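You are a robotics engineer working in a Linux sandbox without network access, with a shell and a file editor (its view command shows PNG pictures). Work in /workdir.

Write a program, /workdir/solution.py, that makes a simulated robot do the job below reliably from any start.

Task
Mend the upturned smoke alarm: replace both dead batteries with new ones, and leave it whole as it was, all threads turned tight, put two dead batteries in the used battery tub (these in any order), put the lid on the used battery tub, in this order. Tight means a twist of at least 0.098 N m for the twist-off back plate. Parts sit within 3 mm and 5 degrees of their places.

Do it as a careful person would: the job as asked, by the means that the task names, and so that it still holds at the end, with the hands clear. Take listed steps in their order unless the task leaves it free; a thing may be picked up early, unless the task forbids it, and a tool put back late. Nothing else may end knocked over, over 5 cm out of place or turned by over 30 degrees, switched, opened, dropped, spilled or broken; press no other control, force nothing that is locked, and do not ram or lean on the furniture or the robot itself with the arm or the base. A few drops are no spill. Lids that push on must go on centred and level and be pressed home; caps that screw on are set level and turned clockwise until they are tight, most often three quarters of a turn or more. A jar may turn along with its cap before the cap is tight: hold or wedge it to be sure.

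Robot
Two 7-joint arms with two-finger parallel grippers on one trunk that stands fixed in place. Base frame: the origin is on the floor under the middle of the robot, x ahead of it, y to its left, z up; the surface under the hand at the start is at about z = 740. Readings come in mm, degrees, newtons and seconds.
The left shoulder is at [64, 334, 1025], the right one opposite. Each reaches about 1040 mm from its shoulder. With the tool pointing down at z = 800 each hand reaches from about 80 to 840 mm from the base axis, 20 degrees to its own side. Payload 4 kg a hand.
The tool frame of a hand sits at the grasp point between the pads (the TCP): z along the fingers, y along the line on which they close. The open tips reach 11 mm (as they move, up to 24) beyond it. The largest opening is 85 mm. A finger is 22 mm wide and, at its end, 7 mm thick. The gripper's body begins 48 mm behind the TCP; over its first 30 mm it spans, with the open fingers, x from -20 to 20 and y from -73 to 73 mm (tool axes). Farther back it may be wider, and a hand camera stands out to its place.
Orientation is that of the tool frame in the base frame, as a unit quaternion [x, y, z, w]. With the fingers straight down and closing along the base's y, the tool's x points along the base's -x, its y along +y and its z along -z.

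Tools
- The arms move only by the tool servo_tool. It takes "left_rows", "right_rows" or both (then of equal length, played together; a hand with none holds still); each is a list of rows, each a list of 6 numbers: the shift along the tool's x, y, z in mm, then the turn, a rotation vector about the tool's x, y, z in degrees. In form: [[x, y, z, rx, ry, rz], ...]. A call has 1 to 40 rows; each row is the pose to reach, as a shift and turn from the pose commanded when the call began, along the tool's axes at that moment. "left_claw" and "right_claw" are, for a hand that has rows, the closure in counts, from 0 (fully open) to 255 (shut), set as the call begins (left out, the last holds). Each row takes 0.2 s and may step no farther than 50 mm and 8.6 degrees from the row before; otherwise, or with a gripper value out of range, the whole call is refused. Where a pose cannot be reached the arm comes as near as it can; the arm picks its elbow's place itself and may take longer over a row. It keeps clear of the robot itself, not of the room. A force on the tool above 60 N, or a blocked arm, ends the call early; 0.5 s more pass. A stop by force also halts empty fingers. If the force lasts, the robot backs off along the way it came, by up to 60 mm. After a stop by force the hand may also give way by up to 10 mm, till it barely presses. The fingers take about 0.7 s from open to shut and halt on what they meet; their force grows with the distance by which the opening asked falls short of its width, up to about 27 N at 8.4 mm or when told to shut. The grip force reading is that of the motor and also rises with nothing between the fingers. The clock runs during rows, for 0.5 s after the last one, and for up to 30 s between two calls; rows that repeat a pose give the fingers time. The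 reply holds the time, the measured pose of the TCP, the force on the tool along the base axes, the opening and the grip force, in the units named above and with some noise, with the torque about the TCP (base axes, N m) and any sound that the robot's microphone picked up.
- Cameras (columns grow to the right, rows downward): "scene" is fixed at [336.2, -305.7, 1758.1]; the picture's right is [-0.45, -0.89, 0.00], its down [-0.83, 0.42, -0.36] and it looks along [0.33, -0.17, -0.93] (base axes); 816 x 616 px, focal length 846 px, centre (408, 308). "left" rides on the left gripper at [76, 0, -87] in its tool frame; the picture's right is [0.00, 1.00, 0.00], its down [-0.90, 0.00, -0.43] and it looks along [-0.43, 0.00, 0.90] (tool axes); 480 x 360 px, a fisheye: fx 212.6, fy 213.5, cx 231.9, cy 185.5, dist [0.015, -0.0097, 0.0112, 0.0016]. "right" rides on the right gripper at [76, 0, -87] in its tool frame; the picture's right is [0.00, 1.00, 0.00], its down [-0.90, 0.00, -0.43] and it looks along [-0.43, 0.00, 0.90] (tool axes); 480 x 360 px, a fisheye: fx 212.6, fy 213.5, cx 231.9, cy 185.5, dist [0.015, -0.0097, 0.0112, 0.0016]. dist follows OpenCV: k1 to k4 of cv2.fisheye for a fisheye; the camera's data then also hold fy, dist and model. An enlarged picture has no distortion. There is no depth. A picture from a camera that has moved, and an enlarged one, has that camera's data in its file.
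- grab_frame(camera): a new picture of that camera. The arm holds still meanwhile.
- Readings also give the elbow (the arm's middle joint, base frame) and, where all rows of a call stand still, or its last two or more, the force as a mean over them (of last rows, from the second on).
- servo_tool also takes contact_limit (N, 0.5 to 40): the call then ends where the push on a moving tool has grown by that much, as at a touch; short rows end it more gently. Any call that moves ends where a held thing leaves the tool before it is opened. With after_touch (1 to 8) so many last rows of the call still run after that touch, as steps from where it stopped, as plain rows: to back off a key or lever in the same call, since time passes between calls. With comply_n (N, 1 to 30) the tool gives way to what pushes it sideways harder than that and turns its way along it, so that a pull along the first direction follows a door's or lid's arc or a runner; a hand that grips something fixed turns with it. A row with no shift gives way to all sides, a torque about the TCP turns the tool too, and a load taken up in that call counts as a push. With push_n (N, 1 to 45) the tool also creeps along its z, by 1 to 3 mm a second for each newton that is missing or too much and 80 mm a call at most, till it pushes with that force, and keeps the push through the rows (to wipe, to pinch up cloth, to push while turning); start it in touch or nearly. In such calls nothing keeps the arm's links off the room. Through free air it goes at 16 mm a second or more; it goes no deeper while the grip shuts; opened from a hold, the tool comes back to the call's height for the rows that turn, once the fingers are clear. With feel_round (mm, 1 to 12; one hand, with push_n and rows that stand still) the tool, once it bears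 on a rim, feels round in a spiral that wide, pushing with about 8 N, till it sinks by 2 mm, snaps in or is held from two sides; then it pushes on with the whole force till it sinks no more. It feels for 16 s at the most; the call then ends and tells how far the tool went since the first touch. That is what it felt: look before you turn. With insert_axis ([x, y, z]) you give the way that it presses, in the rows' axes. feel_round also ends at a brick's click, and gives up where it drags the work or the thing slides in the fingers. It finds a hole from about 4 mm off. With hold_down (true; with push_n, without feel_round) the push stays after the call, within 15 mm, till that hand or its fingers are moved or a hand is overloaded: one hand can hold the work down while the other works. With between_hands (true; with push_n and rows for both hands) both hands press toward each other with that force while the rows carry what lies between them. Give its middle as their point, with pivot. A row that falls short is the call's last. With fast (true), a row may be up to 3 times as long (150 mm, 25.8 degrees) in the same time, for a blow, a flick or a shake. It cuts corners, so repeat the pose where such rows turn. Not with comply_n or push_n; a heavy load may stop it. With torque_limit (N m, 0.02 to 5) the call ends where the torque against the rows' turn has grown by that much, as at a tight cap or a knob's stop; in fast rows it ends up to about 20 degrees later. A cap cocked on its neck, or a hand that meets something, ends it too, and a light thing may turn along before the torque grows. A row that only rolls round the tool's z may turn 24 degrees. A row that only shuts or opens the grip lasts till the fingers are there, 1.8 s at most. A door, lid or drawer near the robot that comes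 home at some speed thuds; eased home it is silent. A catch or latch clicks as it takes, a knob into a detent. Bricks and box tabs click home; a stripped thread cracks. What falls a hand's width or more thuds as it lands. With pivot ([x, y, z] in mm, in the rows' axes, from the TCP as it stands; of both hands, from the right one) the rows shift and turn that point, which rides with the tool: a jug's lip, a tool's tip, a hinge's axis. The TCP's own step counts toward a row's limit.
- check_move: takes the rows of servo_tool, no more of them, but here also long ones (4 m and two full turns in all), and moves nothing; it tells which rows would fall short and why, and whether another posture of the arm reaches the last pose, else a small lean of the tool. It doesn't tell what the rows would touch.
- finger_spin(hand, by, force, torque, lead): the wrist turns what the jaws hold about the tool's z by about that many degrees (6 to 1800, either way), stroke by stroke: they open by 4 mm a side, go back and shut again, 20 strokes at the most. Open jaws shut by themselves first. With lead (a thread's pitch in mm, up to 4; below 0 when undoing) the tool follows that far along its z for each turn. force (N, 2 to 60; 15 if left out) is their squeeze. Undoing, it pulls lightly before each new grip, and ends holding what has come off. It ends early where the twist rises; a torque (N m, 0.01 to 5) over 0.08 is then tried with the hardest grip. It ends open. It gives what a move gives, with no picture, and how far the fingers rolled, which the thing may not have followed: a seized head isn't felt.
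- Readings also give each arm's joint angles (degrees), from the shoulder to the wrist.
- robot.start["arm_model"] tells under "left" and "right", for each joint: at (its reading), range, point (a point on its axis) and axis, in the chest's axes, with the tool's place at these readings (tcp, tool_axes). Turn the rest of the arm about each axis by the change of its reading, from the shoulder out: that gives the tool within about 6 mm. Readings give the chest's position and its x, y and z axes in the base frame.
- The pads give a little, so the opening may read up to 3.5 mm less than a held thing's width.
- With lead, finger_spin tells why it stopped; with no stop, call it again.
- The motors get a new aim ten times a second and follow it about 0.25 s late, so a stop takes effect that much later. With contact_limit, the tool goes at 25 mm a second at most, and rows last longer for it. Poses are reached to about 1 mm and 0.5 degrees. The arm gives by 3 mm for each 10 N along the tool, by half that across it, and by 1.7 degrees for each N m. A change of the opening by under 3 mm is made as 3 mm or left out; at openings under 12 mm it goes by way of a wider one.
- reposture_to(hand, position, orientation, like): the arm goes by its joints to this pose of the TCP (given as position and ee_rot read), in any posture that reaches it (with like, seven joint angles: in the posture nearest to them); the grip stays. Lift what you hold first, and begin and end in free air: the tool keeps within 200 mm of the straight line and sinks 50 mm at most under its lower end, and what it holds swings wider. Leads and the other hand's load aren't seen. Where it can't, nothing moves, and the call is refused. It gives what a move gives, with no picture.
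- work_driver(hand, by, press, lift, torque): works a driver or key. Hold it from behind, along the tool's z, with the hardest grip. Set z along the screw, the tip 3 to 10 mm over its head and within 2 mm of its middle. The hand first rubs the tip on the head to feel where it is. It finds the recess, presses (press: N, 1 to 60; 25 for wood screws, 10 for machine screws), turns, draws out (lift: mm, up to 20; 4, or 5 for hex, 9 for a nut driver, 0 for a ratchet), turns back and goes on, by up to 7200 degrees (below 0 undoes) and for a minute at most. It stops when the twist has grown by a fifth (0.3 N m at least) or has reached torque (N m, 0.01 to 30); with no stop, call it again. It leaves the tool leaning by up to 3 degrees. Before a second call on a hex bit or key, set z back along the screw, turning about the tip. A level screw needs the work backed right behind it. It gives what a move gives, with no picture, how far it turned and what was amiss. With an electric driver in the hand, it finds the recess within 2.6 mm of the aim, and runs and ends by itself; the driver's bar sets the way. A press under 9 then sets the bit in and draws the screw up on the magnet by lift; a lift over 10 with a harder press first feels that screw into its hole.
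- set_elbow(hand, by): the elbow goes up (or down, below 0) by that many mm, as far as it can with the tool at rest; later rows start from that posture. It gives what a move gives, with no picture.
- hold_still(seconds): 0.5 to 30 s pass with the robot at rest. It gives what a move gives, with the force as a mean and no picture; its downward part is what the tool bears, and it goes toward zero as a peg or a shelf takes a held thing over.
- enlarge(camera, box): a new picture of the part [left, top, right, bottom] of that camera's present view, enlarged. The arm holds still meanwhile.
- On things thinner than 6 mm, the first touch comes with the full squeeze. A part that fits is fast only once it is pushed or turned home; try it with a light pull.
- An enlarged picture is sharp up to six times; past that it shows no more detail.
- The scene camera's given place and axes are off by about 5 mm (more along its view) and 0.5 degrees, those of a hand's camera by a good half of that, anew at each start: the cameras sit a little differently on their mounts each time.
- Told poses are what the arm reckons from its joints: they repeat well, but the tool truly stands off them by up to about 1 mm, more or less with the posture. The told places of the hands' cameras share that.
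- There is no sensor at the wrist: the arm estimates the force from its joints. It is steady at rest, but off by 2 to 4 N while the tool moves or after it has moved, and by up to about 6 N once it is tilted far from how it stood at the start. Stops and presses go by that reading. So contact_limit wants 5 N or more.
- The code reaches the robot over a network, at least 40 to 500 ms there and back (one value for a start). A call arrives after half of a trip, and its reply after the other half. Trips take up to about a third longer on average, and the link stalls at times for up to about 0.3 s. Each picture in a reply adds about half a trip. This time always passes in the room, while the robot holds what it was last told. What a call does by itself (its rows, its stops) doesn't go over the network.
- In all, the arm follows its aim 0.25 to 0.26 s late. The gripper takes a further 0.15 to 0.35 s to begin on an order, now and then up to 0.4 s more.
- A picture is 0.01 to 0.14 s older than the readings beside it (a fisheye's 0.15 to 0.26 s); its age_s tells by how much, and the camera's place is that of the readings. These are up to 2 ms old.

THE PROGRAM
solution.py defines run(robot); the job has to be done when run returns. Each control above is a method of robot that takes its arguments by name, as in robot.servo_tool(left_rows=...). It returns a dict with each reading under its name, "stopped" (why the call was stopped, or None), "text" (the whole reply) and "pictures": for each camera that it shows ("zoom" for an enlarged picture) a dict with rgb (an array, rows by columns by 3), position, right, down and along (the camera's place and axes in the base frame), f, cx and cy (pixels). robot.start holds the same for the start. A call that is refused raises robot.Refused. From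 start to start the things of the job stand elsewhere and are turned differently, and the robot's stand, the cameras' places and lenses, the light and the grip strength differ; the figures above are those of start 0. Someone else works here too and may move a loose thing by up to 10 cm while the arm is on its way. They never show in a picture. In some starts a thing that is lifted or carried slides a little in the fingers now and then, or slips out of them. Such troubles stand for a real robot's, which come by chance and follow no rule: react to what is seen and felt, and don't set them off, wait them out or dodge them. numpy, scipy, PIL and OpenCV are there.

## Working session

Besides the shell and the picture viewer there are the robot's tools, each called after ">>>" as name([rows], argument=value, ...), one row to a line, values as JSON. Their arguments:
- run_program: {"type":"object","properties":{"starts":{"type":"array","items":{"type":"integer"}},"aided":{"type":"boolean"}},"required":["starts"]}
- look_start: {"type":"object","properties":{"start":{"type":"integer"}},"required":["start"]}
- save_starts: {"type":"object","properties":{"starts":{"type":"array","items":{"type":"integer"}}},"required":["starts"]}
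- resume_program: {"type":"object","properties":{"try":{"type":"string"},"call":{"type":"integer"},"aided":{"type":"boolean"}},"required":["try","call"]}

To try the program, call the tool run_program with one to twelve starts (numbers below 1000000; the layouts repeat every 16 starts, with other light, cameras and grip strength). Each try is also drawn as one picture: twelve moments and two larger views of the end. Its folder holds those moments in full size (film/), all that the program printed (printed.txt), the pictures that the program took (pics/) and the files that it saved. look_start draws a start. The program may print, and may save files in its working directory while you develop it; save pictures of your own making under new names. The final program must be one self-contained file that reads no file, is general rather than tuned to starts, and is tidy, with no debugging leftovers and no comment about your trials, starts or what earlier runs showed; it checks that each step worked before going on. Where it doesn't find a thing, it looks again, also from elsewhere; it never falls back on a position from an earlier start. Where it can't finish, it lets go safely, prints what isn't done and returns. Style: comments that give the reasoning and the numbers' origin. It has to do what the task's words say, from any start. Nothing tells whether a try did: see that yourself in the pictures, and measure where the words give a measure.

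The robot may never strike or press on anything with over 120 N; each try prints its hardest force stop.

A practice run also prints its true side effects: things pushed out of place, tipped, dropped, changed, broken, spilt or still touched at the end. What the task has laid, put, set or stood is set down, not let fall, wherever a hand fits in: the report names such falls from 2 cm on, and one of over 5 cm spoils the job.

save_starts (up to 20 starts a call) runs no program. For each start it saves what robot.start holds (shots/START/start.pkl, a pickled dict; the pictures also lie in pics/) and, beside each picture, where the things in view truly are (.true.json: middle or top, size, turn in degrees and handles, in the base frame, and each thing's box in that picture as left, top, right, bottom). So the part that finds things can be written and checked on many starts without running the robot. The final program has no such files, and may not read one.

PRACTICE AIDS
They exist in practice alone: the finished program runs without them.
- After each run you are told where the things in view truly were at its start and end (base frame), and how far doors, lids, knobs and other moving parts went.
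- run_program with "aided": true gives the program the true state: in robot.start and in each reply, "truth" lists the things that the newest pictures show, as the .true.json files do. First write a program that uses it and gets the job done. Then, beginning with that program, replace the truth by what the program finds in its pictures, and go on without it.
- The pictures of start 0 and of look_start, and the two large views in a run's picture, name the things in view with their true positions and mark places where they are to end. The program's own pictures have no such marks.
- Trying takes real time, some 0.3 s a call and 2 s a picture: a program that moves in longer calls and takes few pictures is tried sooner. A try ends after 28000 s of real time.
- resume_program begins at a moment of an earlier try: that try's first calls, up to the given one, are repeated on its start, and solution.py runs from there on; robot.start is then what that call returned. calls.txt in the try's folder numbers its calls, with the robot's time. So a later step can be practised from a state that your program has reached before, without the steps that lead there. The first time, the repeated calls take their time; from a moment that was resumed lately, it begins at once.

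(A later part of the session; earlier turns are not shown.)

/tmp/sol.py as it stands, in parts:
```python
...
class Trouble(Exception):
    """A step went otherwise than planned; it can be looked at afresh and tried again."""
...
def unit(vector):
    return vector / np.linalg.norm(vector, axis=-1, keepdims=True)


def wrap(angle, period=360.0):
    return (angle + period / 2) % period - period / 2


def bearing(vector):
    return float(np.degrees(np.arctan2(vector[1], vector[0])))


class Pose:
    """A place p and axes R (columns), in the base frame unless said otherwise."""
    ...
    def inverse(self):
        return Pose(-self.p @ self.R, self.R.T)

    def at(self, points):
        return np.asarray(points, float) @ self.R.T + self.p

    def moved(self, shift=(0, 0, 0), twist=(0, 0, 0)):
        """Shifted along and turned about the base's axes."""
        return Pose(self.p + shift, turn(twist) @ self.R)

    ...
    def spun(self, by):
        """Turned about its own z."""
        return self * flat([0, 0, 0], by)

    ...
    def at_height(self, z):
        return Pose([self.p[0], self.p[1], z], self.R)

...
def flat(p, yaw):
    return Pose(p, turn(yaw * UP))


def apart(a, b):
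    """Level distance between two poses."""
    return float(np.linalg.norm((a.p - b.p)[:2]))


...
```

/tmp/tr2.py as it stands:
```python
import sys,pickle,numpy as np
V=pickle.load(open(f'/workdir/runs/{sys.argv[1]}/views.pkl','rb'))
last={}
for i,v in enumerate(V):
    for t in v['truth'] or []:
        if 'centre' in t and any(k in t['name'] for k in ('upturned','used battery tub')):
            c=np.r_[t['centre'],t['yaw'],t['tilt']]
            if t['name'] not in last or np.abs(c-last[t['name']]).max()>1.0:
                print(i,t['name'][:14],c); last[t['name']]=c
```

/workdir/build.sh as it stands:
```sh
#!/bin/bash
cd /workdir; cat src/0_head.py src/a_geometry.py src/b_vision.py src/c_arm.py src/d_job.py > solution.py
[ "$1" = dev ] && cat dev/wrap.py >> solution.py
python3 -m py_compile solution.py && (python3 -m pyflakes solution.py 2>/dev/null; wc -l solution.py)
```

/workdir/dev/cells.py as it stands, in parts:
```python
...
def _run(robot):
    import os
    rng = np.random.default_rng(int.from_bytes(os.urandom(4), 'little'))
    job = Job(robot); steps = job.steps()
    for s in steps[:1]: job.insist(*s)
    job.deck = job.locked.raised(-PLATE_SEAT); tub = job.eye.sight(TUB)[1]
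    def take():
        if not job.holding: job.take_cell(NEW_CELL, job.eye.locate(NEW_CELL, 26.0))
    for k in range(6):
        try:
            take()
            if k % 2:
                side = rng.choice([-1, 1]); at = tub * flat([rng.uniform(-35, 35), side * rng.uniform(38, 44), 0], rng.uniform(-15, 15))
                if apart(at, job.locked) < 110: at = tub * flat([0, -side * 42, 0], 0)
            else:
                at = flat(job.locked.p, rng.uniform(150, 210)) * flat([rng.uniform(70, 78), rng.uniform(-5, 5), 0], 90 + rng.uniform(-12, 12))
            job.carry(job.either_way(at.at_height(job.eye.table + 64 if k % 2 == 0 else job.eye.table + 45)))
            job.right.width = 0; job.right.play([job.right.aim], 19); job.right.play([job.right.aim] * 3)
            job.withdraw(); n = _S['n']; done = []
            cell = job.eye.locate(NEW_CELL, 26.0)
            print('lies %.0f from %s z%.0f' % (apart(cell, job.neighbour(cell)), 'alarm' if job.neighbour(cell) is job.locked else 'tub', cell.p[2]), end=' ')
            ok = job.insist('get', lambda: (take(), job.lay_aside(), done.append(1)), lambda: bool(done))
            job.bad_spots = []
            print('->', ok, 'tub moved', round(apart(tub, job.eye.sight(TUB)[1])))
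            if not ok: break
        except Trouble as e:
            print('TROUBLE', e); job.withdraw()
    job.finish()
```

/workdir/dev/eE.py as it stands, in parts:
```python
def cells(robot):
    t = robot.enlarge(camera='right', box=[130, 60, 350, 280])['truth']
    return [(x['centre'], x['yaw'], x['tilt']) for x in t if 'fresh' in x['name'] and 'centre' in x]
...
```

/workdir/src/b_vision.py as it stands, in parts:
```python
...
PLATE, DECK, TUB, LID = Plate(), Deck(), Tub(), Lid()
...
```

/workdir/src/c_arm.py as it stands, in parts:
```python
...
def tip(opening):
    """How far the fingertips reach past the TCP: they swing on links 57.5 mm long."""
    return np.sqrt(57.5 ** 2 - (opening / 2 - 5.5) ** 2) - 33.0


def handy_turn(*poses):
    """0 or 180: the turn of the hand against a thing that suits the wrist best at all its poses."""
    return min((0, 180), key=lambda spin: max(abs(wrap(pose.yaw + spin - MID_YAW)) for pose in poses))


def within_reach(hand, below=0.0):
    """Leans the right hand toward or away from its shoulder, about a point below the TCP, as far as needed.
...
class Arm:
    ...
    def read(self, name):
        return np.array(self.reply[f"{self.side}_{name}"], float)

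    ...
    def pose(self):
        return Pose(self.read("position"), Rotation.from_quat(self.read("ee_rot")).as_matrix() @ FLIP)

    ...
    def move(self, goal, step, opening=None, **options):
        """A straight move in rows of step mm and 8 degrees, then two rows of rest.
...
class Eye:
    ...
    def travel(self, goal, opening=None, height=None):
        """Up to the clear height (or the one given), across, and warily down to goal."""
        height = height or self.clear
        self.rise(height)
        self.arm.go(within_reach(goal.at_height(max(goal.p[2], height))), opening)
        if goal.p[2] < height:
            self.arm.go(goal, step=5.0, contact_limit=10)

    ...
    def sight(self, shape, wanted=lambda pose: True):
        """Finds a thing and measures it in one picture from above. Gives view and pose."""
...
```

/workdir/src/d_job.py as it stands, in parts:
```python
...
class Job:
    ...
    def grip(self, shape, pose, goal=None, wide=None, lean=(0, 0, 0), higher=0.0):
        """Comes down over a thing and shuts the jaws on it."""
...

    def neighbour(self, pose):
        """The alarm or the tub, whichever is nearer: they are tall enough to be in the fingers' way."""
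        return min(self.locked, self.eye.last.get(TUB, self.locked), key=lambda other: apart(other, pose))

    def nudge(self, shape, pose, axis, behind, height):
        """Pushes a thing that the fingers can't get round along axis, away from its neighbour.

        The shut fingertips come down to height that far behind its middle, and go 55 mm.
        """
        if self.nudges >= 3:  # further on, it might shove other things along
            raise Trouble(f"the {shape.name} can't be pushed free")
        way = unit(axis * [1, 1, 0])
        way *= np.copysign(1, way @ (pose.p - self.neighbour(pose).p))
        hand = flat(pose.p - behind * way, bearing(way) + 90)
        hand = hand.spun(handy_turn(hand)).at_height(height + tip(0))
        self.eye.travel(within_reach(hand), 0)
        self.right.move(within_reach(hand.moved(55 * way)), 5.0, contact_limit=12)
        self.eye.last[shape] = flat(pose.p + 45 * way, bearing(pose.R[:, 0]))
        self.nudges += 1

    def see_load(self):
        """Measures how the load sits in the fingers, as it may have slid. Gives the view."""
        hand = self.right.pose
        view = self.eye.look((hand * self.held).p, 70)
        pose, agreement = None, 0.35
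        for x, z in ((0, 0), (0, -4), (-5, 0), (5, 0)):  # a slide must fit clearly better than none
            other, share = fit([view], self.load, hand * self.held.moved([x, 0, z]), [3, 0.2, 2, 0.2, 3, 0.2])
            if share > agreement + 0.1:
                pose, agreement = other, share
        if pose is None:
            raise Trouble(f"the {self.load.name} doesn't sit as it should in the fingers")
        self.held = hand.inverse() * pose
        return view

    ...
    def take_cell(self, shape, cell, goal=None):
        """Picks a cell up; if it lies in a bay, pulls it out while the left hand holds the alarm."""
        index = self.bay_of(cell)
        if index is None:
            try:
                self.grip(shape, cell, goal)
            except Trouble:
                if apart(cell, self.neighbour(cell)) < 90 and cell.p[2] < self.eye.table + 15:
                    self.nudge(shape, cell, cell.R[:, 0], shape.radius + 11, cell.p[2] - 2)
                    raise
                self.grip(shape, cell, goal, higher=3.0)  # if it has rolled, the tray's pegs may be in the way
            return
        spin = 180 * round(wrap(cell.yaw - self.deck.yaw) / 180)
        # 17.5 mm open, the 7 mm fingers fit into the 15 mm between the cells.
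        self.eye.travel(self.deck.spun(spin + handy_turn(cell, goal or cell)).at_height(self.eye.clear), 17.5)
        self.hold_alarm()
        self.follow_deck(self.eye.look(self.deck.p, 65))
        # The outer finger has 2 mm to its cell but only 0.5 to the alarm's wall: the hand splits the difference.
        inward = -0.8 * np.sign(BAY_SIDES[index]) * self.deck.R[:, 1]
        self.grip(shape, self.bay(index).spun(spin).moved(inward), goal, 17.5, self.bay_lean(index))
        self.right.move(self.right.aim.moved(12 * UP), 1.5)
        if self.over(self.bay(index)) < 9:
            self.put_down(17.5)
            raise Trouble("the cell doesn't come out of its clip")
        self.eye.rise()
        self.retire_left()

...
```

```bash
cd /workdir; cp -r src src_bak_060; python3 - <<'E'
import re
p='src/d_job.py'; s=open(p).read()
old=s[s.index("    def neighbour(self, pose):"):s.index("    def see_load(self):")]
new='''    def nudge(self, shape, pose, axis, behind, height):
        """Pushes a thing that the fingers can't get round along axis, away from the alarm or the tub.

        The shut fingertips come down to height that far behind its middle, and go 55 mm.
        """
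        if self.nudges >= 3:  # further on, it might shove other things along
            raise Trouble(f"the {shape.name} can't be pushed free")
        self.nudges += 1
        near = min(self.locked, self.eye.last.get(TUB, self.locked), key=lambda other: apart(other, pose))
        way = unit(axis * [1, 1, 0])
        way *= np.copysign(1, way @ (pose.p - near.p))
        hand = flat(pose.p - behind * way, bearing(way) + 90)
        # The fingers are 8 mm wider than a cell, so they keep to the side with more room.
        hand = max((hand * Pose([x, 0, 0]) for x in (-7, 7)), key=self.room)
        hand = hand.spun(handy_turn(hand)).at_height(height + tip(0))
        self.eye.travel(within_reach(hand), 0)
        self.right.move(within_reach(hand.moved(55 * way)), 5.0, contact_limit=12)
        self.eye.last[shape] = flat(pose.p + 45 * way, bearing(pose.R[:, 0]))

    def room(self, place):
        """How far a place lies outside the alarm's cradle and the tub, which stand in the fingers' way."""
        room = apart(place, self.locked) - 58
        if TUB in self.eye.last:
            room = min(room, max(np.abs(self.eye.last[TUB].inverse().at(place.p)[:2]) - [45, 26]))
        return room

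'''
s=s.replace(old,new)
old=s[s.index("        if index is None:\n            try:\n                self.grip(shape, cell, goal)"):s.index("        spin = 180 * round(wrap(cell.yaw - self.deck.yaw) / 180)")]
new='''        if index is None:
            # At the height of a rim, the open fingers reach about 30 mm to each side.
            sides, ends = (min(self.room(cell * Pose(np.multiply(sign, offset))) for sign in (-1, 1))
                           for offset in ([0, 30, 0], [38, 0, 0]))
            if sides < 0 < ends and cell.p[2] < self.eye.table + 9 and self.nudges < 3:
                self.nudge(shape, cell, cell.R[:, 0], 38, cell.p[2] - 2)
                raise Trouble("the fallen cell has first to be pushed free")
            try:
                self.grip(shape, cell, goal)
            except Trouble:  # if it has rolled, the tray's pegs may stand in the jaws' way
                self.grip(shape, cell, goal, higher=3.0)
            return
'''
s=s.replace(old,new)
open(p,'w').write(s)
p='dev/cells.py'; s=open(p).read()
s=s.replace("print('lies %.0f from %s z%.0f' % (apart(cell, job.neighbour(cell)), 'alarm' if job.neighbour(cell) is job.locked else 'tub', cell.p[2]), end=' ')",
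"print('%s room %.0f z%.0f' % ('tub' if k % 2 else 'alarm', job.room(cell), cell.p[2]), end=' ')\n            tub = job.eye.sight(TUB)[1]")
open(p,'w').write(s)
E
./build.sh dev; tail -5 dev/cells.py; cat stand.sh
```

```text
1513 solution.py
            print('->', ok, 'tub moved', round(apart(tub, job.eye.sight(TUB)[1])))
            if not ok: break
        except Trouble as e:
            print('TROUBLE', e); job.withdraw()
    job.finish()
#!/bin/bash
cd /workdir; ./build.sh dev; echo "$1" >> solution.py; cat dev/stand.py >> solution.py; python3 -m py_compile solution.py
```

```bash
cd /workdir; cat dev/cells.py >> solution.py; python3 -m py_compile solution.py; tail -3 solution.py
```

```text
        except Trouble as e:
            print('TROUBLE', e); job.withdraw()
    job.finish()
```

>>> run_program(starts=[192,196,197,198], aided=true)

```text
start 192: the program ran to its end; ended at 748 s after 402 calls; force stops 0; side effects: none; picture: runs/061_start192/film.png
truly, at the start (base frame, mm): fresh battery middle [664.0, -638.0, 751.0], turned -53.0 degrees; fresh battery middle [702.0, -610.0, 751.0], turned 127.0 degrees; twist-off back plate middle [700.0, -420.0, 795.0], turned -90.0 degrees; dead battery middle [715.0, -421.0, 783.0], turned -90.0 degrees; used battery tub top [693.0, -233.0, 744.0], turned 92.0 degrees; used battery tub middle [693.0, -233.0, 758.0], turned 92.0 degrees; orange terminal plug middle [596.0, -41.0, 756.0], turned -90.0 degrees; yellow terminal plug middle [596.0, -93.0, 756.0], turned -90.0 degrees; white terminal plug middle [596.0, 11.0, 756.0], turned -90.0 degrees; blue terminal plug middle [596.0, 63.0, 756.0], turned -90.0 degrees; red fuse carrier middle [654.0, -41.0, 756.0], turned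 -90.0 degrees; grey relay middle [654.0, 11.0, 758.0], turned -90.0 degrees; red fuse carrier middle [654.0, -93.0, 756.0], turned -90.0 degrees; grey relay middle [654.0, 63.0, 758.0], turned -90.0 degrees; upturned smoke alarm middle [700.0, -420.0, 771.0], turned -90.0 degrees; dark parts holder middle [695.0, -15.0, 748.0], turned -90.0 degrees
truly, at the end (base frame, mm): fresh battery middle [561.0, -419.0, 747.0], turned 0.0 degrees; fresh battery middle [702.0, -610.0, 751.0], turned 127.0 degrees; twist-off back plate middle [699.0, -421.0, 799.0], turned -93.0 degrees; used battery tub top [695.0, -181.0, 744.0], turned 91.0 degrees; used battery tub middle [695.0, -181.0, 758.0], turned 91.0 degrees; wing nut middle [712.0, -93.0, 755.0], turned -90.0 degrees; red fuse carrier middle [654.0, -93.0, 756.0], turned -90.0 degrees; brass thumb nut middle [712.0, -41.0, 753.0], turned -90.0 degrees; red fuse carrier middle [654.0, -41.0, 756.0], turned -90.0 degrees; display unit middle [783.0, -67.0, 757.0], turned -90.0 degrees; yellow terminal plug middle [596.0, -93.0, 756.0], turned -90.0 degrees; dark parts holder middle [695.0, -15.0, 748.0], turned -90.0 degrees; grey relay middle [654.0, 11.0, 758.0], turned -90.0 degrees; brass thumb nut middle [712.0, 11.0, 753.0], turned -90.0 degrees; orange terminal plug middle [596.0, -41.0, 756.0], turned -90.0 degrees; blue zone card middle [770.0, 11.0, 766.0], turned -90.0 degrees
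alarm room 12 z747 While trying to get: the fallen cell has first to be pushed free
-> True tub moved 0
tub room 17 z747 While trying to get: the fallen cell has first to be pushed free
-> True tub moved 52
alarm room 16 z747 While trying to get: the fallen cell has first to be pushed free
-> True tub moved 0
tub room 14 z746 While trying to get: the fallen cell has first to be pushed free
-> True tub moved 0
alarm room 17 z747 While trying to get: the fallen cell has first to be pushed free
-> True tub moved 0
tub room 12 z747 While trying to get: the fallen cell has first to be pushed free
-> True tub moved 0

start 196: the program ran to its end; ended at 640 s after 379 calls; force stops 0; side effects: none; picture: runs/061_start196/film.png
truly, at the start (base frame, mm): fresh battery middle [674.0, -583.0, 751.0], turned -88.0 degrees; fresh battery middle [722.0, -582.0, 751.0], turned 92.0 degrees; twist-off back plate middle [650.0, -420.0, 795.0], turned -90.0 degrees; dead battery middle [664.0, -421.0, 783.0], turned -90.0 degrees; used battery tub top [554.0, -219.0, 744.0], turned 0.0 degrees; used battery tub middle [554.0, -219.0, 758.0], turned 0.0 degrees; orange terminal plug middle [546.0, -41.0, 756.0], turned -90.0 degrees; white terminal plug middle [546.0, 11.0, 756.0], turned -90.0 degrees; yellow terminal plug middle [546.0, -93.0, 756.0], turned -90.0 degrees; blue terminal plug middle [546.0, 63.0, 756.0], turned -90.0 degrees; red fuse carrier middle [604.0, -41.0, 756.0], turned -90.0 degrees; grey relay middle [604.0, 11.0, 758.0], turned -90.0 degrees; red fuse carrier middle [604.0, -93.0, 756.0], turned -90.0 degrees; grey relay middle [604.0, 63.0, 758.0], turned -90.0 degrees; upturned smoke alarm middle [650.0, -420.0, 771.0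], turned -90.0 degrees; small clear tray middle [698.0, -582.0, 746.0], turned -88.0 degrees
truly, at the end (base frame, mm): fresh battery middle [511.0, -420.0, 747.0], turned 0.0 degrees; fresh battery middle [722.0, -582.0, 751.0], turned 91.0 degrees; twist-off back plate middle [650.0, -420.0, 795.0], turned -90.0 degrees; dead battery middle [665.0, -421.0, 783.0], turned -90.0 degrees; used battery tub top [554.0, -219.0, 744.0], turned 0.0 degrees; used battery tub middle [554.0, -219.0, 758.0], turned 0.0 degrees; yellow terminal plug middle [546.0, -93.0, 756.0], turned -90.0 degrees; red fuse carrier middle [604.0, -93.0, 756.0], turned -90.0 degrees; orange terminal plug middle [546.0, -41.0, 756.0], turned -90.0 degrees; red fuse carrier middle [604.0, -41.0, 756.0], turned -90.0 degrees; wing nut middle [662.0, -93.0, 755.0], turned -90.0 degrees; white terminal plug middle [546.0, 11.0, 756.0], turned -90.0 degrees; upturned smoke alarm middle [650.0, -420.0, 771.0], turned -90.0 degrees; brass thumb nut middle [662.0, -41.0, 753.0], turned -90.0 degrees; grey relay middle [604.0, 11.0, 758.0], turned -90.0 degrees; green tub lid middle [726.0, -290.0, 745.0], turned -99.0 degrees
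alarm room 18 z747 While trying to get: the fallen cell has first to be pushed free
-> True tub moved 0
tub room 14 z747 While trying to get: the fallen cell has first to be pushed free
-> True tub moved 0
alarm room 10 z747 While trying to get: the fallen cell has first to be pushed free
-> True tub moved 0
tub room 14 z748 While trying to get: the fallen cell has first to be pushed free
-> True tub moved 0
alarm room 19 z747 While trying to get: the fallen cell has first to be pushed free
-> True tub moved 0
tub room 39 z747 -> True tub moved 0

start 197: the program ran to its end; ended at 858 s after 418 calls; force stops 0; side effects: none; picture: runs/061_start197/film.png
truly, at the start (base frame, mm): fresh battery middle [633.0, -647.0, 751.0], turned -52.0 degrees; fresh battery middle [671.0, -618.0, 751.0], turned 128.0 degrees; twist-off back plate middle [650.0, -420.0, 795.0], turned -90.0 degrees; used battery tub top [408.0, -268.0, 744.0], turned -151.0 degrees; used battery tub middle [408.0, -268.0, 758.0], turned -151.0 degrees; orange terminal plug middle [546.0, -41.0, 756.0], turned -90.0 degrees; yellow terminal plug middle [546.0, -93.0, 756.0], turned -90.0 degrees; white terminal plug middle [546.0, 11.0, 756.0], turned -90.0 degrees; blue terminal plug middle [546.0, 63.0, 756.0], turned -90.0 degrees; red fuse carrier middle [604.0, -41.0, 756.0], turned -90.0 degrees; red fuse carrier middle [604.0, -93.0, 756.0], turned -90.0 degrees; grey relay middle [604.0, 11.0, 758.0], turned -90.0 degrees; grey relay middle [604.0, 63.0, 758.0], turned -90.0 degrees; small clear tray middle [652.0, -632.0, 746.0], turned -52.0 degrees; dark parts holder middle [645.0, -15.0, 748.0], turned -90.0 degrees; brass thumb nut middle [662.0,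 -41.0, 753.0], turned -90.0 degrees
truly, at the end (base frame, mm): fresh battery middle [510.0, -419.0, 747.0], turned 180.0 degrees; fresh battery middle [671.0, -618.0, 751.0], turned 128.0 degrees; twist-off back plate middle [651.0, -420.0, 795.0], turned -90.0 degrees; dead battery middle [636.0, -421.0, 783.0], turned -90.0 degrees; dead battery middle [665.0, -420.0, 783.0], turned -90.0 degrees; used battery tub top [408.0, -267.0, 744.0], turned -152.0 degrees; used battery tub middle [408.0, -267.0, 758.0], turned -152.0 degrees; blue terminal plug middle [546.0, 63.0, 756.0], turned -90.0 degrees; green tub lid middle [601.0, -221.0, 745.0], turned -61.0 degrees; white terminal plug middle [546.0, 11.0, 756.0], turned -90.0 degrees; yellow terminal plug middle [546.0, -93.0, 756.0], turned -90.0 degrees; orange terminal plug middle [546.0, -41.0, 756.0], turned -90.0 degrees; grey relay middle [604.0, 63.0, 758.0], turned -90.0 degrees; grey relay middle [604.0, 11.0, 758.0], turned -90.0 degrees; upturned smoke alarm middle [651.0, -420.0, 771.0], turned -90.0 degrees; red fuse carrier middle [604.0, -41.0, 756.0], turned -90.0 degrees
alarm room 19 z747 While trying to get: the fallen cell has first to be pushed free
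While trying to get: it slipped out of the fingers
-> True tub moved 0
tub room 13 z747 While trying to get: the fallen cell has first to be pushed free
-> True tub moved 0
alarm room 22 z746 While trying to get: the fallen cell has first to be pushed free
-> True tub moved 0
tub room 11 z746 While trying to get: the fallen cell has first to be pushed free
-> True tub moved 1
alarm room 20 z747 While trying to get: the fallen cell has first to be pushed free
-> True tub moved 0
tub room 16 z747 While trying to get: the fallen cell has first to be pushed free
-> True tub moved 0

start 198: the program ran to its end; ended at 902 s after 518 calls; force stops 0; side effects: none; picture: runs/061_start198/film.png
truly, at the start (base frame, mm): fresh battery middle [736.0, -563.0, 751.0], turned -85.0 degrees; fresh battery middle [784.0, -558.0, 751.0], turned 95.0 degrees; twist-off back plate middle [700.0, -420.0, 795.0], turned -90.0 degrees; dead battery middle [715.0, -421.0, 783.0], turned -90.0 degrees; used battery tub top [618.0, -231.0, 744.0], turned 24.0 degrees; used battery tub middle [618.0, -231.0, 758.0], turned 24.0 degrees; white terminal plug middle [596.0, 11.0, 756.0], turned -90.0 degrees; orange terminal plug middle [596.0, -41.0, 756.0], turned -90.0 degrees; blue terminal plug middle [596.0, 63.0, 756.0], turned -90.0 degrees; yellow terminal plug middle [596.0, -93.0, 756.0], turned -90.0 degrees; upturned smoke alarm middle [700.0, -420.0, 771.0], turned -90.0 degrees; grey relay middle [654.0, 11.0, 758.0], turned -90.0 degrees; red fuse carrier middle [654.0, -41.0, 756.0], turned -90.0 degrees; grey relay middle [654.0, 63.0, 758.0], turned -90.0 degrees; red fuse carrier middle [654.0, -93.0, 756.0], turned -90.0 degrees; small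 clear tray middle [760.0, -561.0, 746.0], turned -85.0 degrees
truly, at the end (base frame, mm): fresh battery middle [561.0, -419.0, 747.0], turned 0.0 degrees; fresh battery middle [787.0, -562.0, 751.0], turned 94.0 degrees; twist-off back plate middle [701.0, -420.0, 795.0], turned -91.0 degrees; dead battery middle [715.0, -421.0, 783.0], turned -91.0 degrees; used battery tub top [618.0, -231.0, 744.0], turned 24.0 degrees; used battery tub middle [618.0, -231.0, 758.0], turned 24.0 degrees; yellow terminal plug middle [596.0, -93.0, 756.0], turned -90.0 degrees; upturned smoke alarm middle [701.0, -420.0, 771.0], turned -91.0 degrees; red fuse carrier middle [654.0, -93.0, 756.0], turned -90.0 degrees; green tub lid middle [759.0, -300.0, 745.0], turned -109.0 degrees; orange terminal plug middle [596.0, -41.0, 756.0], turned -90.0 degrees; wing nut middle [712.0, -93.0, 755.0], turned -90.0 degrees; red fuse carrier middle [654.0, -41.0, 756.0], turned -90.0 degrees; white terminal plug middle [596.0, 11.0, 756.0], turned -90.0 degrees; brass thumb nut middle [712.0, -41.0, 753.0], turned -90.0 degrees; grey relay middle [654.0, 11.0, 758.0], turned -90.0 degrees
alarm room 18 z747 While trying to get: the fallen cell has first to be pushed free
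While trying to get: stopped in row 4 (right hand): the held thing left the tool; the commanded pose is now the measured one
While trying to get: it slipped out of the fingers
-> True tub moved 1
tub room 49 z747 -> True tub moved 0
alarm room 20 z747 While trying to get: the fallen cell has first to be pushed free
While trying to get: the fallen cell has first to be pushed free
While trying to get: the fingers don't get down beside the new battery
While trying to get: the fingers don't get down beside the new battery
While trying to get: the fingers don't get down beside the new battery
-> True tub moved 0
tub room 19 z747 While trying to get: the fallen cell has first to be pushed free
-> True tub moved 1
alarm room 20 z747 While trying to get: the fallen cell has first to be pushed free
While trying to get: the jaws met 0 mm instead of 14
-> True tub moved 0
tub room 17 z746 While trying to get: the fallen cell has first to be pushed free
-> True tub moved 1
```

```bash
cd /workdir; python3 /tmp/tr2.py 061_start192; grep -n "^> take_cell\|^> nudge\|fit tub\|^> lay_aside" runs/061_start192/log.txt | cut -c1-150 | head -24
```

```text
0 used battery t [ 693. -233.  758.   92.    0.]
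0 upturned smoke [ 700. -420.  771.  -90.    0.]
27 upturned smoke [ 700. -420.  774.  -92.    5.]
39 used battery t [ 694. -181.  758.   92.    0.]
88 upturned smoke [ 702. -422.  776.  -93.    8.]
46:    fit tub 1 [ 694.1 -232.2  774.7] y91.9 l[0. 0.] q0.94  TRUE d=[ 1.1  0.8 16.7] dy=-0.1 tilt 0
65:> take_cell new battery [ 664.4 -638.   750.9] y-53.4 l[-0. -0.]
104:    fit tub 1 [ 694.1 -232.2  774.7] y91.9 l[0. 0.] q0.93  TRUE d=[ 1.1  0.8 16.7] dy=-0.1 tilt 0
122:> take_cell new battery [ 638.1 -388.8  747.3] y54.9 l[-0.2  0.1]
123:> nudge new battery [ 638.1 -388.8  747.3] y54.9 l[-0.2  0.1] [ 0.6  0.8 -0. ] 38 745.26
147:> take_cell new battery [ 617.7 -433.   746.6] y59.0 l[ 0.4 -0.2]
166:> lay_aside
191:    fit tub 1 [ 694.1 -232.4  774.7] y91.9 l[0. 0.] q0.96  TRUE d=[ 1.1  0.6 16.7] dy=-0.1 tilt 0
210:> take_cell new battery [ 561.4 -423.2  747. ] y0.4 l[-0.   0.4]
250:    fit tub 1 [ 694.  -232.4  774.7] y92.0 l[0. 0.] q0.95  TRUE d=[ 1.   0.6 16.7] dy=-0.0 tilt 0
269:> take_cell new battery [ 650.4 -212.7  747.2] y-77.6 l[0. 0.]
270:> nudge new battery [ 650.4 -212.7  747.2] y-77.6 l[0. 0.] [ 0.2 -1.  -0. ] 38 745.20
295:> take_cell new battery [ 641.  -160.6  746.5] y-78.6 l[-0. -0.]
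304:> lay_aside
333:    fit tub 1 [ 696.  -180.7  774.7] y91.4 l[0. 0.] q0.95  TRUE d=[ 1.   0.3 16.7] dy=0.4 tilt 0
351:> take_cell new battery [ 561.2 -419.6  747.1] y-0.1 l[0.  0.2]
391:    fit tub 1 [ 696.1 -181.   774.7] y91.3 l[0. 0.] q0.92  TRUE d=[ 1.1 -0.  16.7] dy=0.3 tilt 0
410:> take_cell new battery [ 627.  -413.7  746.5] y-92.5 l[ 0.1 -0. ]
411:> nudge new battery [ 627.  -413.7  746.5] y-92.5 l[ 0.1 -0. ] [-0. -1. -0.] 38 744.51
436:> take_cell new battery [ 630.3 -360.5  746.4] y-93.4 l[ 0.1 -0. ]
445:> lay_aside
470:    fit tub 1 [ 696.  -180.7  774.7] y91.4 l[0. 0.] q0.94  TRUE d=[ 1.   0.3 16.7] dy=0.4 tilt 0
489:> take_cell new battery [ 561.3 -419.7  747.3] y0.2 l[ 0.  -0.4]
529:    fit tub 1 [ 696.1 -180.7  774.7] y91.4 l[0. 0.] q0.88  TRUE d=[ 1.1  0.3 16.7] dy=0.4 tilt 0
```

```bash
cd /workdir; sed -n '122,129p;147,166p;269,275p' runs/061_start192/log.txt | cut -c1-170; grep -n "view 2[3-7]$\|view 8[5-8]$" runs/061_start192/log.txt; grep -n "^> take_cell\|^> nudge" runs/061_start192/log.txt | tail -8 | cut -c1-120
```

```text
> take_cell new battery [ 638.1 -388.8  747.3] y54.9 l[-0.2  0.1]
> nudge new battery [ 638.1 -388.8  747.3] y54.9 l[-0.2  0.1] [ 0.6  0.8 -0. ] 38 745.26
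      #61 t121 r [ 653.7 -353.8  848.9] y145.0 F [ 0.2  0.3 -1.4] Tz 0.08 op 0.0 elb 1304 {'right_claw': 255}  
      #62 t125 r [ 654.8 -353.9  769.1] y145.0 F [-0.3 -0.1  0.2] Tz 0.03 op 0.0 elb 1268 {'contact_limit': 10}  
      #63 t128 r [ 622.6 -399.1  769.9] y145.0 F [0.7 0.5 0.9] Tz -0.13 op 0.0 elb 1286 {'contact_limit': 12}  
<  take_cell TROUBLE the fallen cell has first to be pushed free
> withdraw
      #64 t130 r [ 622.5 -398.6  850.1] y145.0 F [ 0.6  1.3 -2.2] Tz 0.03 op 0.0 elb 1323   
> take_cell new battery [ 617.7 -433.   746.6] y59.0 l[ 0.4 -0.2]
> grip new battery [ 617.7 -433.   746.6] y59.0 l[ 0.4 -0.2] None
      #71 t141 r [ 617.6 -433.   849.2] y-120.7 F [-0.4 -0.1 -0.7] Tz 0.11 op 26.8 elb 1310 {'right_claw': 176}  
      #72 t145 r [ 617.6 -433.1  784.4] y-121.2 F [-0.2  0.5  0.4] Tz 0.04 op 26.8 elb 1281 {'contact_limit': 10}  
> feel [ 617.7 -433.   766.1] y-121.0 l[0. 0.] 2.00
      #73 t147 r [ 617.9 -433.7  771. ] y-121.2 F [-0.8  0.4  0.8] Tz 0.18 op 26.8 elb 1276 {'contact_limit': 6} (right hand): the force on the tool changed by as muc 
      #74 t149 r [ 617.9 -433.5  773.3] y-121.2 F [ 0.2  1.3 -0.3] Tz 0.01 op 26.8 elb 1277   
      #75 t150 r [ 617.7 -434.1  770.8] y-121.3 F [ 0.9  1.3 -0.1] Tz 0.02 op 26.8 elb 1276 {'contact_limit': 6} (right hand): the force on the tool changed by as muc 
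<  feel 4.72
<  grip TROUBLE the fingers don't get down beside the new battery
> grip new battery [ 617.7 -433.   746.6] y59.0 l[ 0.4 -0.2] None
      #76 t152 r [ 617.9 -434.2  849.2] y-121.3 F [ 0.2  1.  -1.3] Tz 0.01 op 26.8 elb 1312   
      #77 t153 r [ 617.2 -433.5  849.1] y-121.3 F [-0.5  1.1 -0.8] Tz 0.01 op 26.8 elb 1312 {'right_claw': 176}  
      #78 t157 r [ 617.9 -433.1  787. ] y-120.9 F [1.  0.4 1.3] Tz 0.03 op 26.8 elb 1283 {'contact_limit': 10}  
> feel [ 617.7 -433.   769.1] y-121.0 l[0. 0.] 2.00
      #79 t159 r [ 617.6 -433.6  770.6] y-121.2 F [-2.  -0.7  2.8] Tz -0.08 op 26.8 elb 1277 {'contact_limit': 6}  
<  feel 1.52
      #80 t161 r [ 617.9 -434.1  770.5] y-121.0 F [ 0.1 -0.5  2.2] Tz 0.03 op 13.5 elb 1276 {'right_claw': 255}  
   held [ -0.8   0.  -23.9] y180.0 l[0.  0.1]  TRUE d=[ 1.4 -0.5 -0.4] dy=-0.0 tilt 45
> lay_aside
> take_cell new battery [ 650.4 -212.7  747.2] y-77.6 l[0. 0.]
> nudge new battery [ 650.4 -212.7  747.2] y-77.6 l[0. 0.] [ 0.2 -1.  -0. ] 38 745.20
      #127 t239 r [ 652.2 -250.7  849.7] y-167.5 F [ 0.   1.1 -0.4] Tz 0.02 op 0.0 elb 1299 {'right_claw': 255}  
      #128 t244 r [ 652.2 -251.5  769. ] y-167.6 F [0.8 0.  1.3] Tz 0.05 op 0.0 elb 1264 {'contact_limit': 10}  
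      #129 t247 r [ 640.  -197.6  769.9] y-167.6 F [ 0.5  0.1 -1.2] Tz -0.08 op 0.0 elb 1267 {'contact_limit': 12}  
<  take_cell TROUBLE the fallen cell has first to be pushed free
> withdraw
115:      #60 view 23
133:      #66 view 24
138:      #68 view 25
140:      #70 view 26
170:      #83 view 27
694:      #314 view 85
699:      #316 view 86
701:      #318 view 87
731:      #331 view 88
626:> take_cell new battery [ 561.2 -419.   746.7] y0.5 l[-0.  0.]
683:> take_cell new battery [ 631.  -447.4  747.4] y-67.3 l[-0.2 -0.1]
684:> nudge new battery [ 631.  -447.4  747.4] y-67.3 l[-0.2 -0.1] [ 0.4 -0.9  0. ] 38 745.35
708:> take_cell new battery [ 618.7 -396.8  746.3] y-75.2 l[-0. -0.]
770:> take_cell new battery [ 562.3 -419.3  746.7] y-0.3 l[-0.  -0.5]
829:> take_cell new battery [ 734.9 -193.6  746.9] y-94.9 l[-0.2  0. ]
830:> nudge new battery [ 734.9 -193.6  746.9] y-94.9 l[-0.2  0. ] [-0.1 -1.   0. ] 38 744.95
855:> take_cell new battery [ 727.2 -246.   746.6] y-98.8 l[-0.2  0. ]
```

```bash
cd /workdir; python3 - <<'E'
p='src/d_job.py'; s=open(p).read()
old=s[s.index("            # At the height of a rim, the open fingers reach"):s.index("                self.nudge(shape, cell, cell.R[:, 0], 38")]
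new='''            # At a rim's height the open fingers stand 30 mm to each side, and their links 10 mm farther.
            sides, ends = (min(self.room(cell * Pose(np.multiply(sign, offset))) for sign in (-1, 1))
                           for offset in ([0, 30, 0], [38, 0, 0]))
            on_table = cell.p[2] < self.eye.table + 9  # in the tray it lies 11 mm up, not 7
            if on_table and sides < 10 and ends > 0 and self.nudges < 3:
'''
s=s.replace(old,new)
open(p,'w').write(s)
E
./build.sh; awk 'length>120' solution.py | head; grep -n -i "trial\|start [0-9]\|debug\|DEV" solution.py; sed -n '/def take_cell/,/return$/p' solution.py; head -20 solution.py; cp solution.py final_candidate_2.py
```

```text
1435 solution.py
    def take_cell(self, shape, cell, goal=None):
        """Picks a cell up; if it lies in a bay, pulls it out while the left hand holds the alarm."""
        index = self.bay_of(cell)
        if index is None:
            # At a rim's height the open fingers stand 30 mm to each side, and their links 10 mm farther.
            sides, ends = (min(self.room(cell * Pose(np.multiply(sign, offset))) for sign in (-1, 1))
                           for offset in ([0, 30, 0], [38, 0, 0]))
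            on_table = cell.p[2] < self.eye.table + 9  # in the tray it lies 11 mm up, not 7
            if on_table and sides < 10 and ends > 0 and self.nudges < 3:
                self.nudge(shape, cell, cell.R[:, 0], 38, cell.p[2] - 2)
                raise Trouble("the fallen cell has first to be pushed free")
            try:
                self.grip(shape, cell, goal)
            except Trouble:  # if it has rolled, the tray's pegs may stand in the jaws' way
                self.grip(shape, cell, goal, higher=3.0)
            return
"""Mends the upturned smoke alarm and shuts its dead batteries into the used battery tub.

The right hand does the work and its camera does all the seeing; the left hand holds the
alarm down while a cell is pulled, and helps to turn over a plate or lid that has fallen face
down. Each thing is found afresh just before it is handled, and each step is checked and, if
need be, tried again from whatever state the things are in.
"""
from collections import namedtuple

import cv2
import numpy as np
from scipy.ndimage import gaussian_filter1d
from scipy.optimize import least_squares
from scipy.spatial.transform import Rotation


class Trouble(Exception):
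    """A step went otherwise than planned; it can be looked at afresh and tried again."""
```

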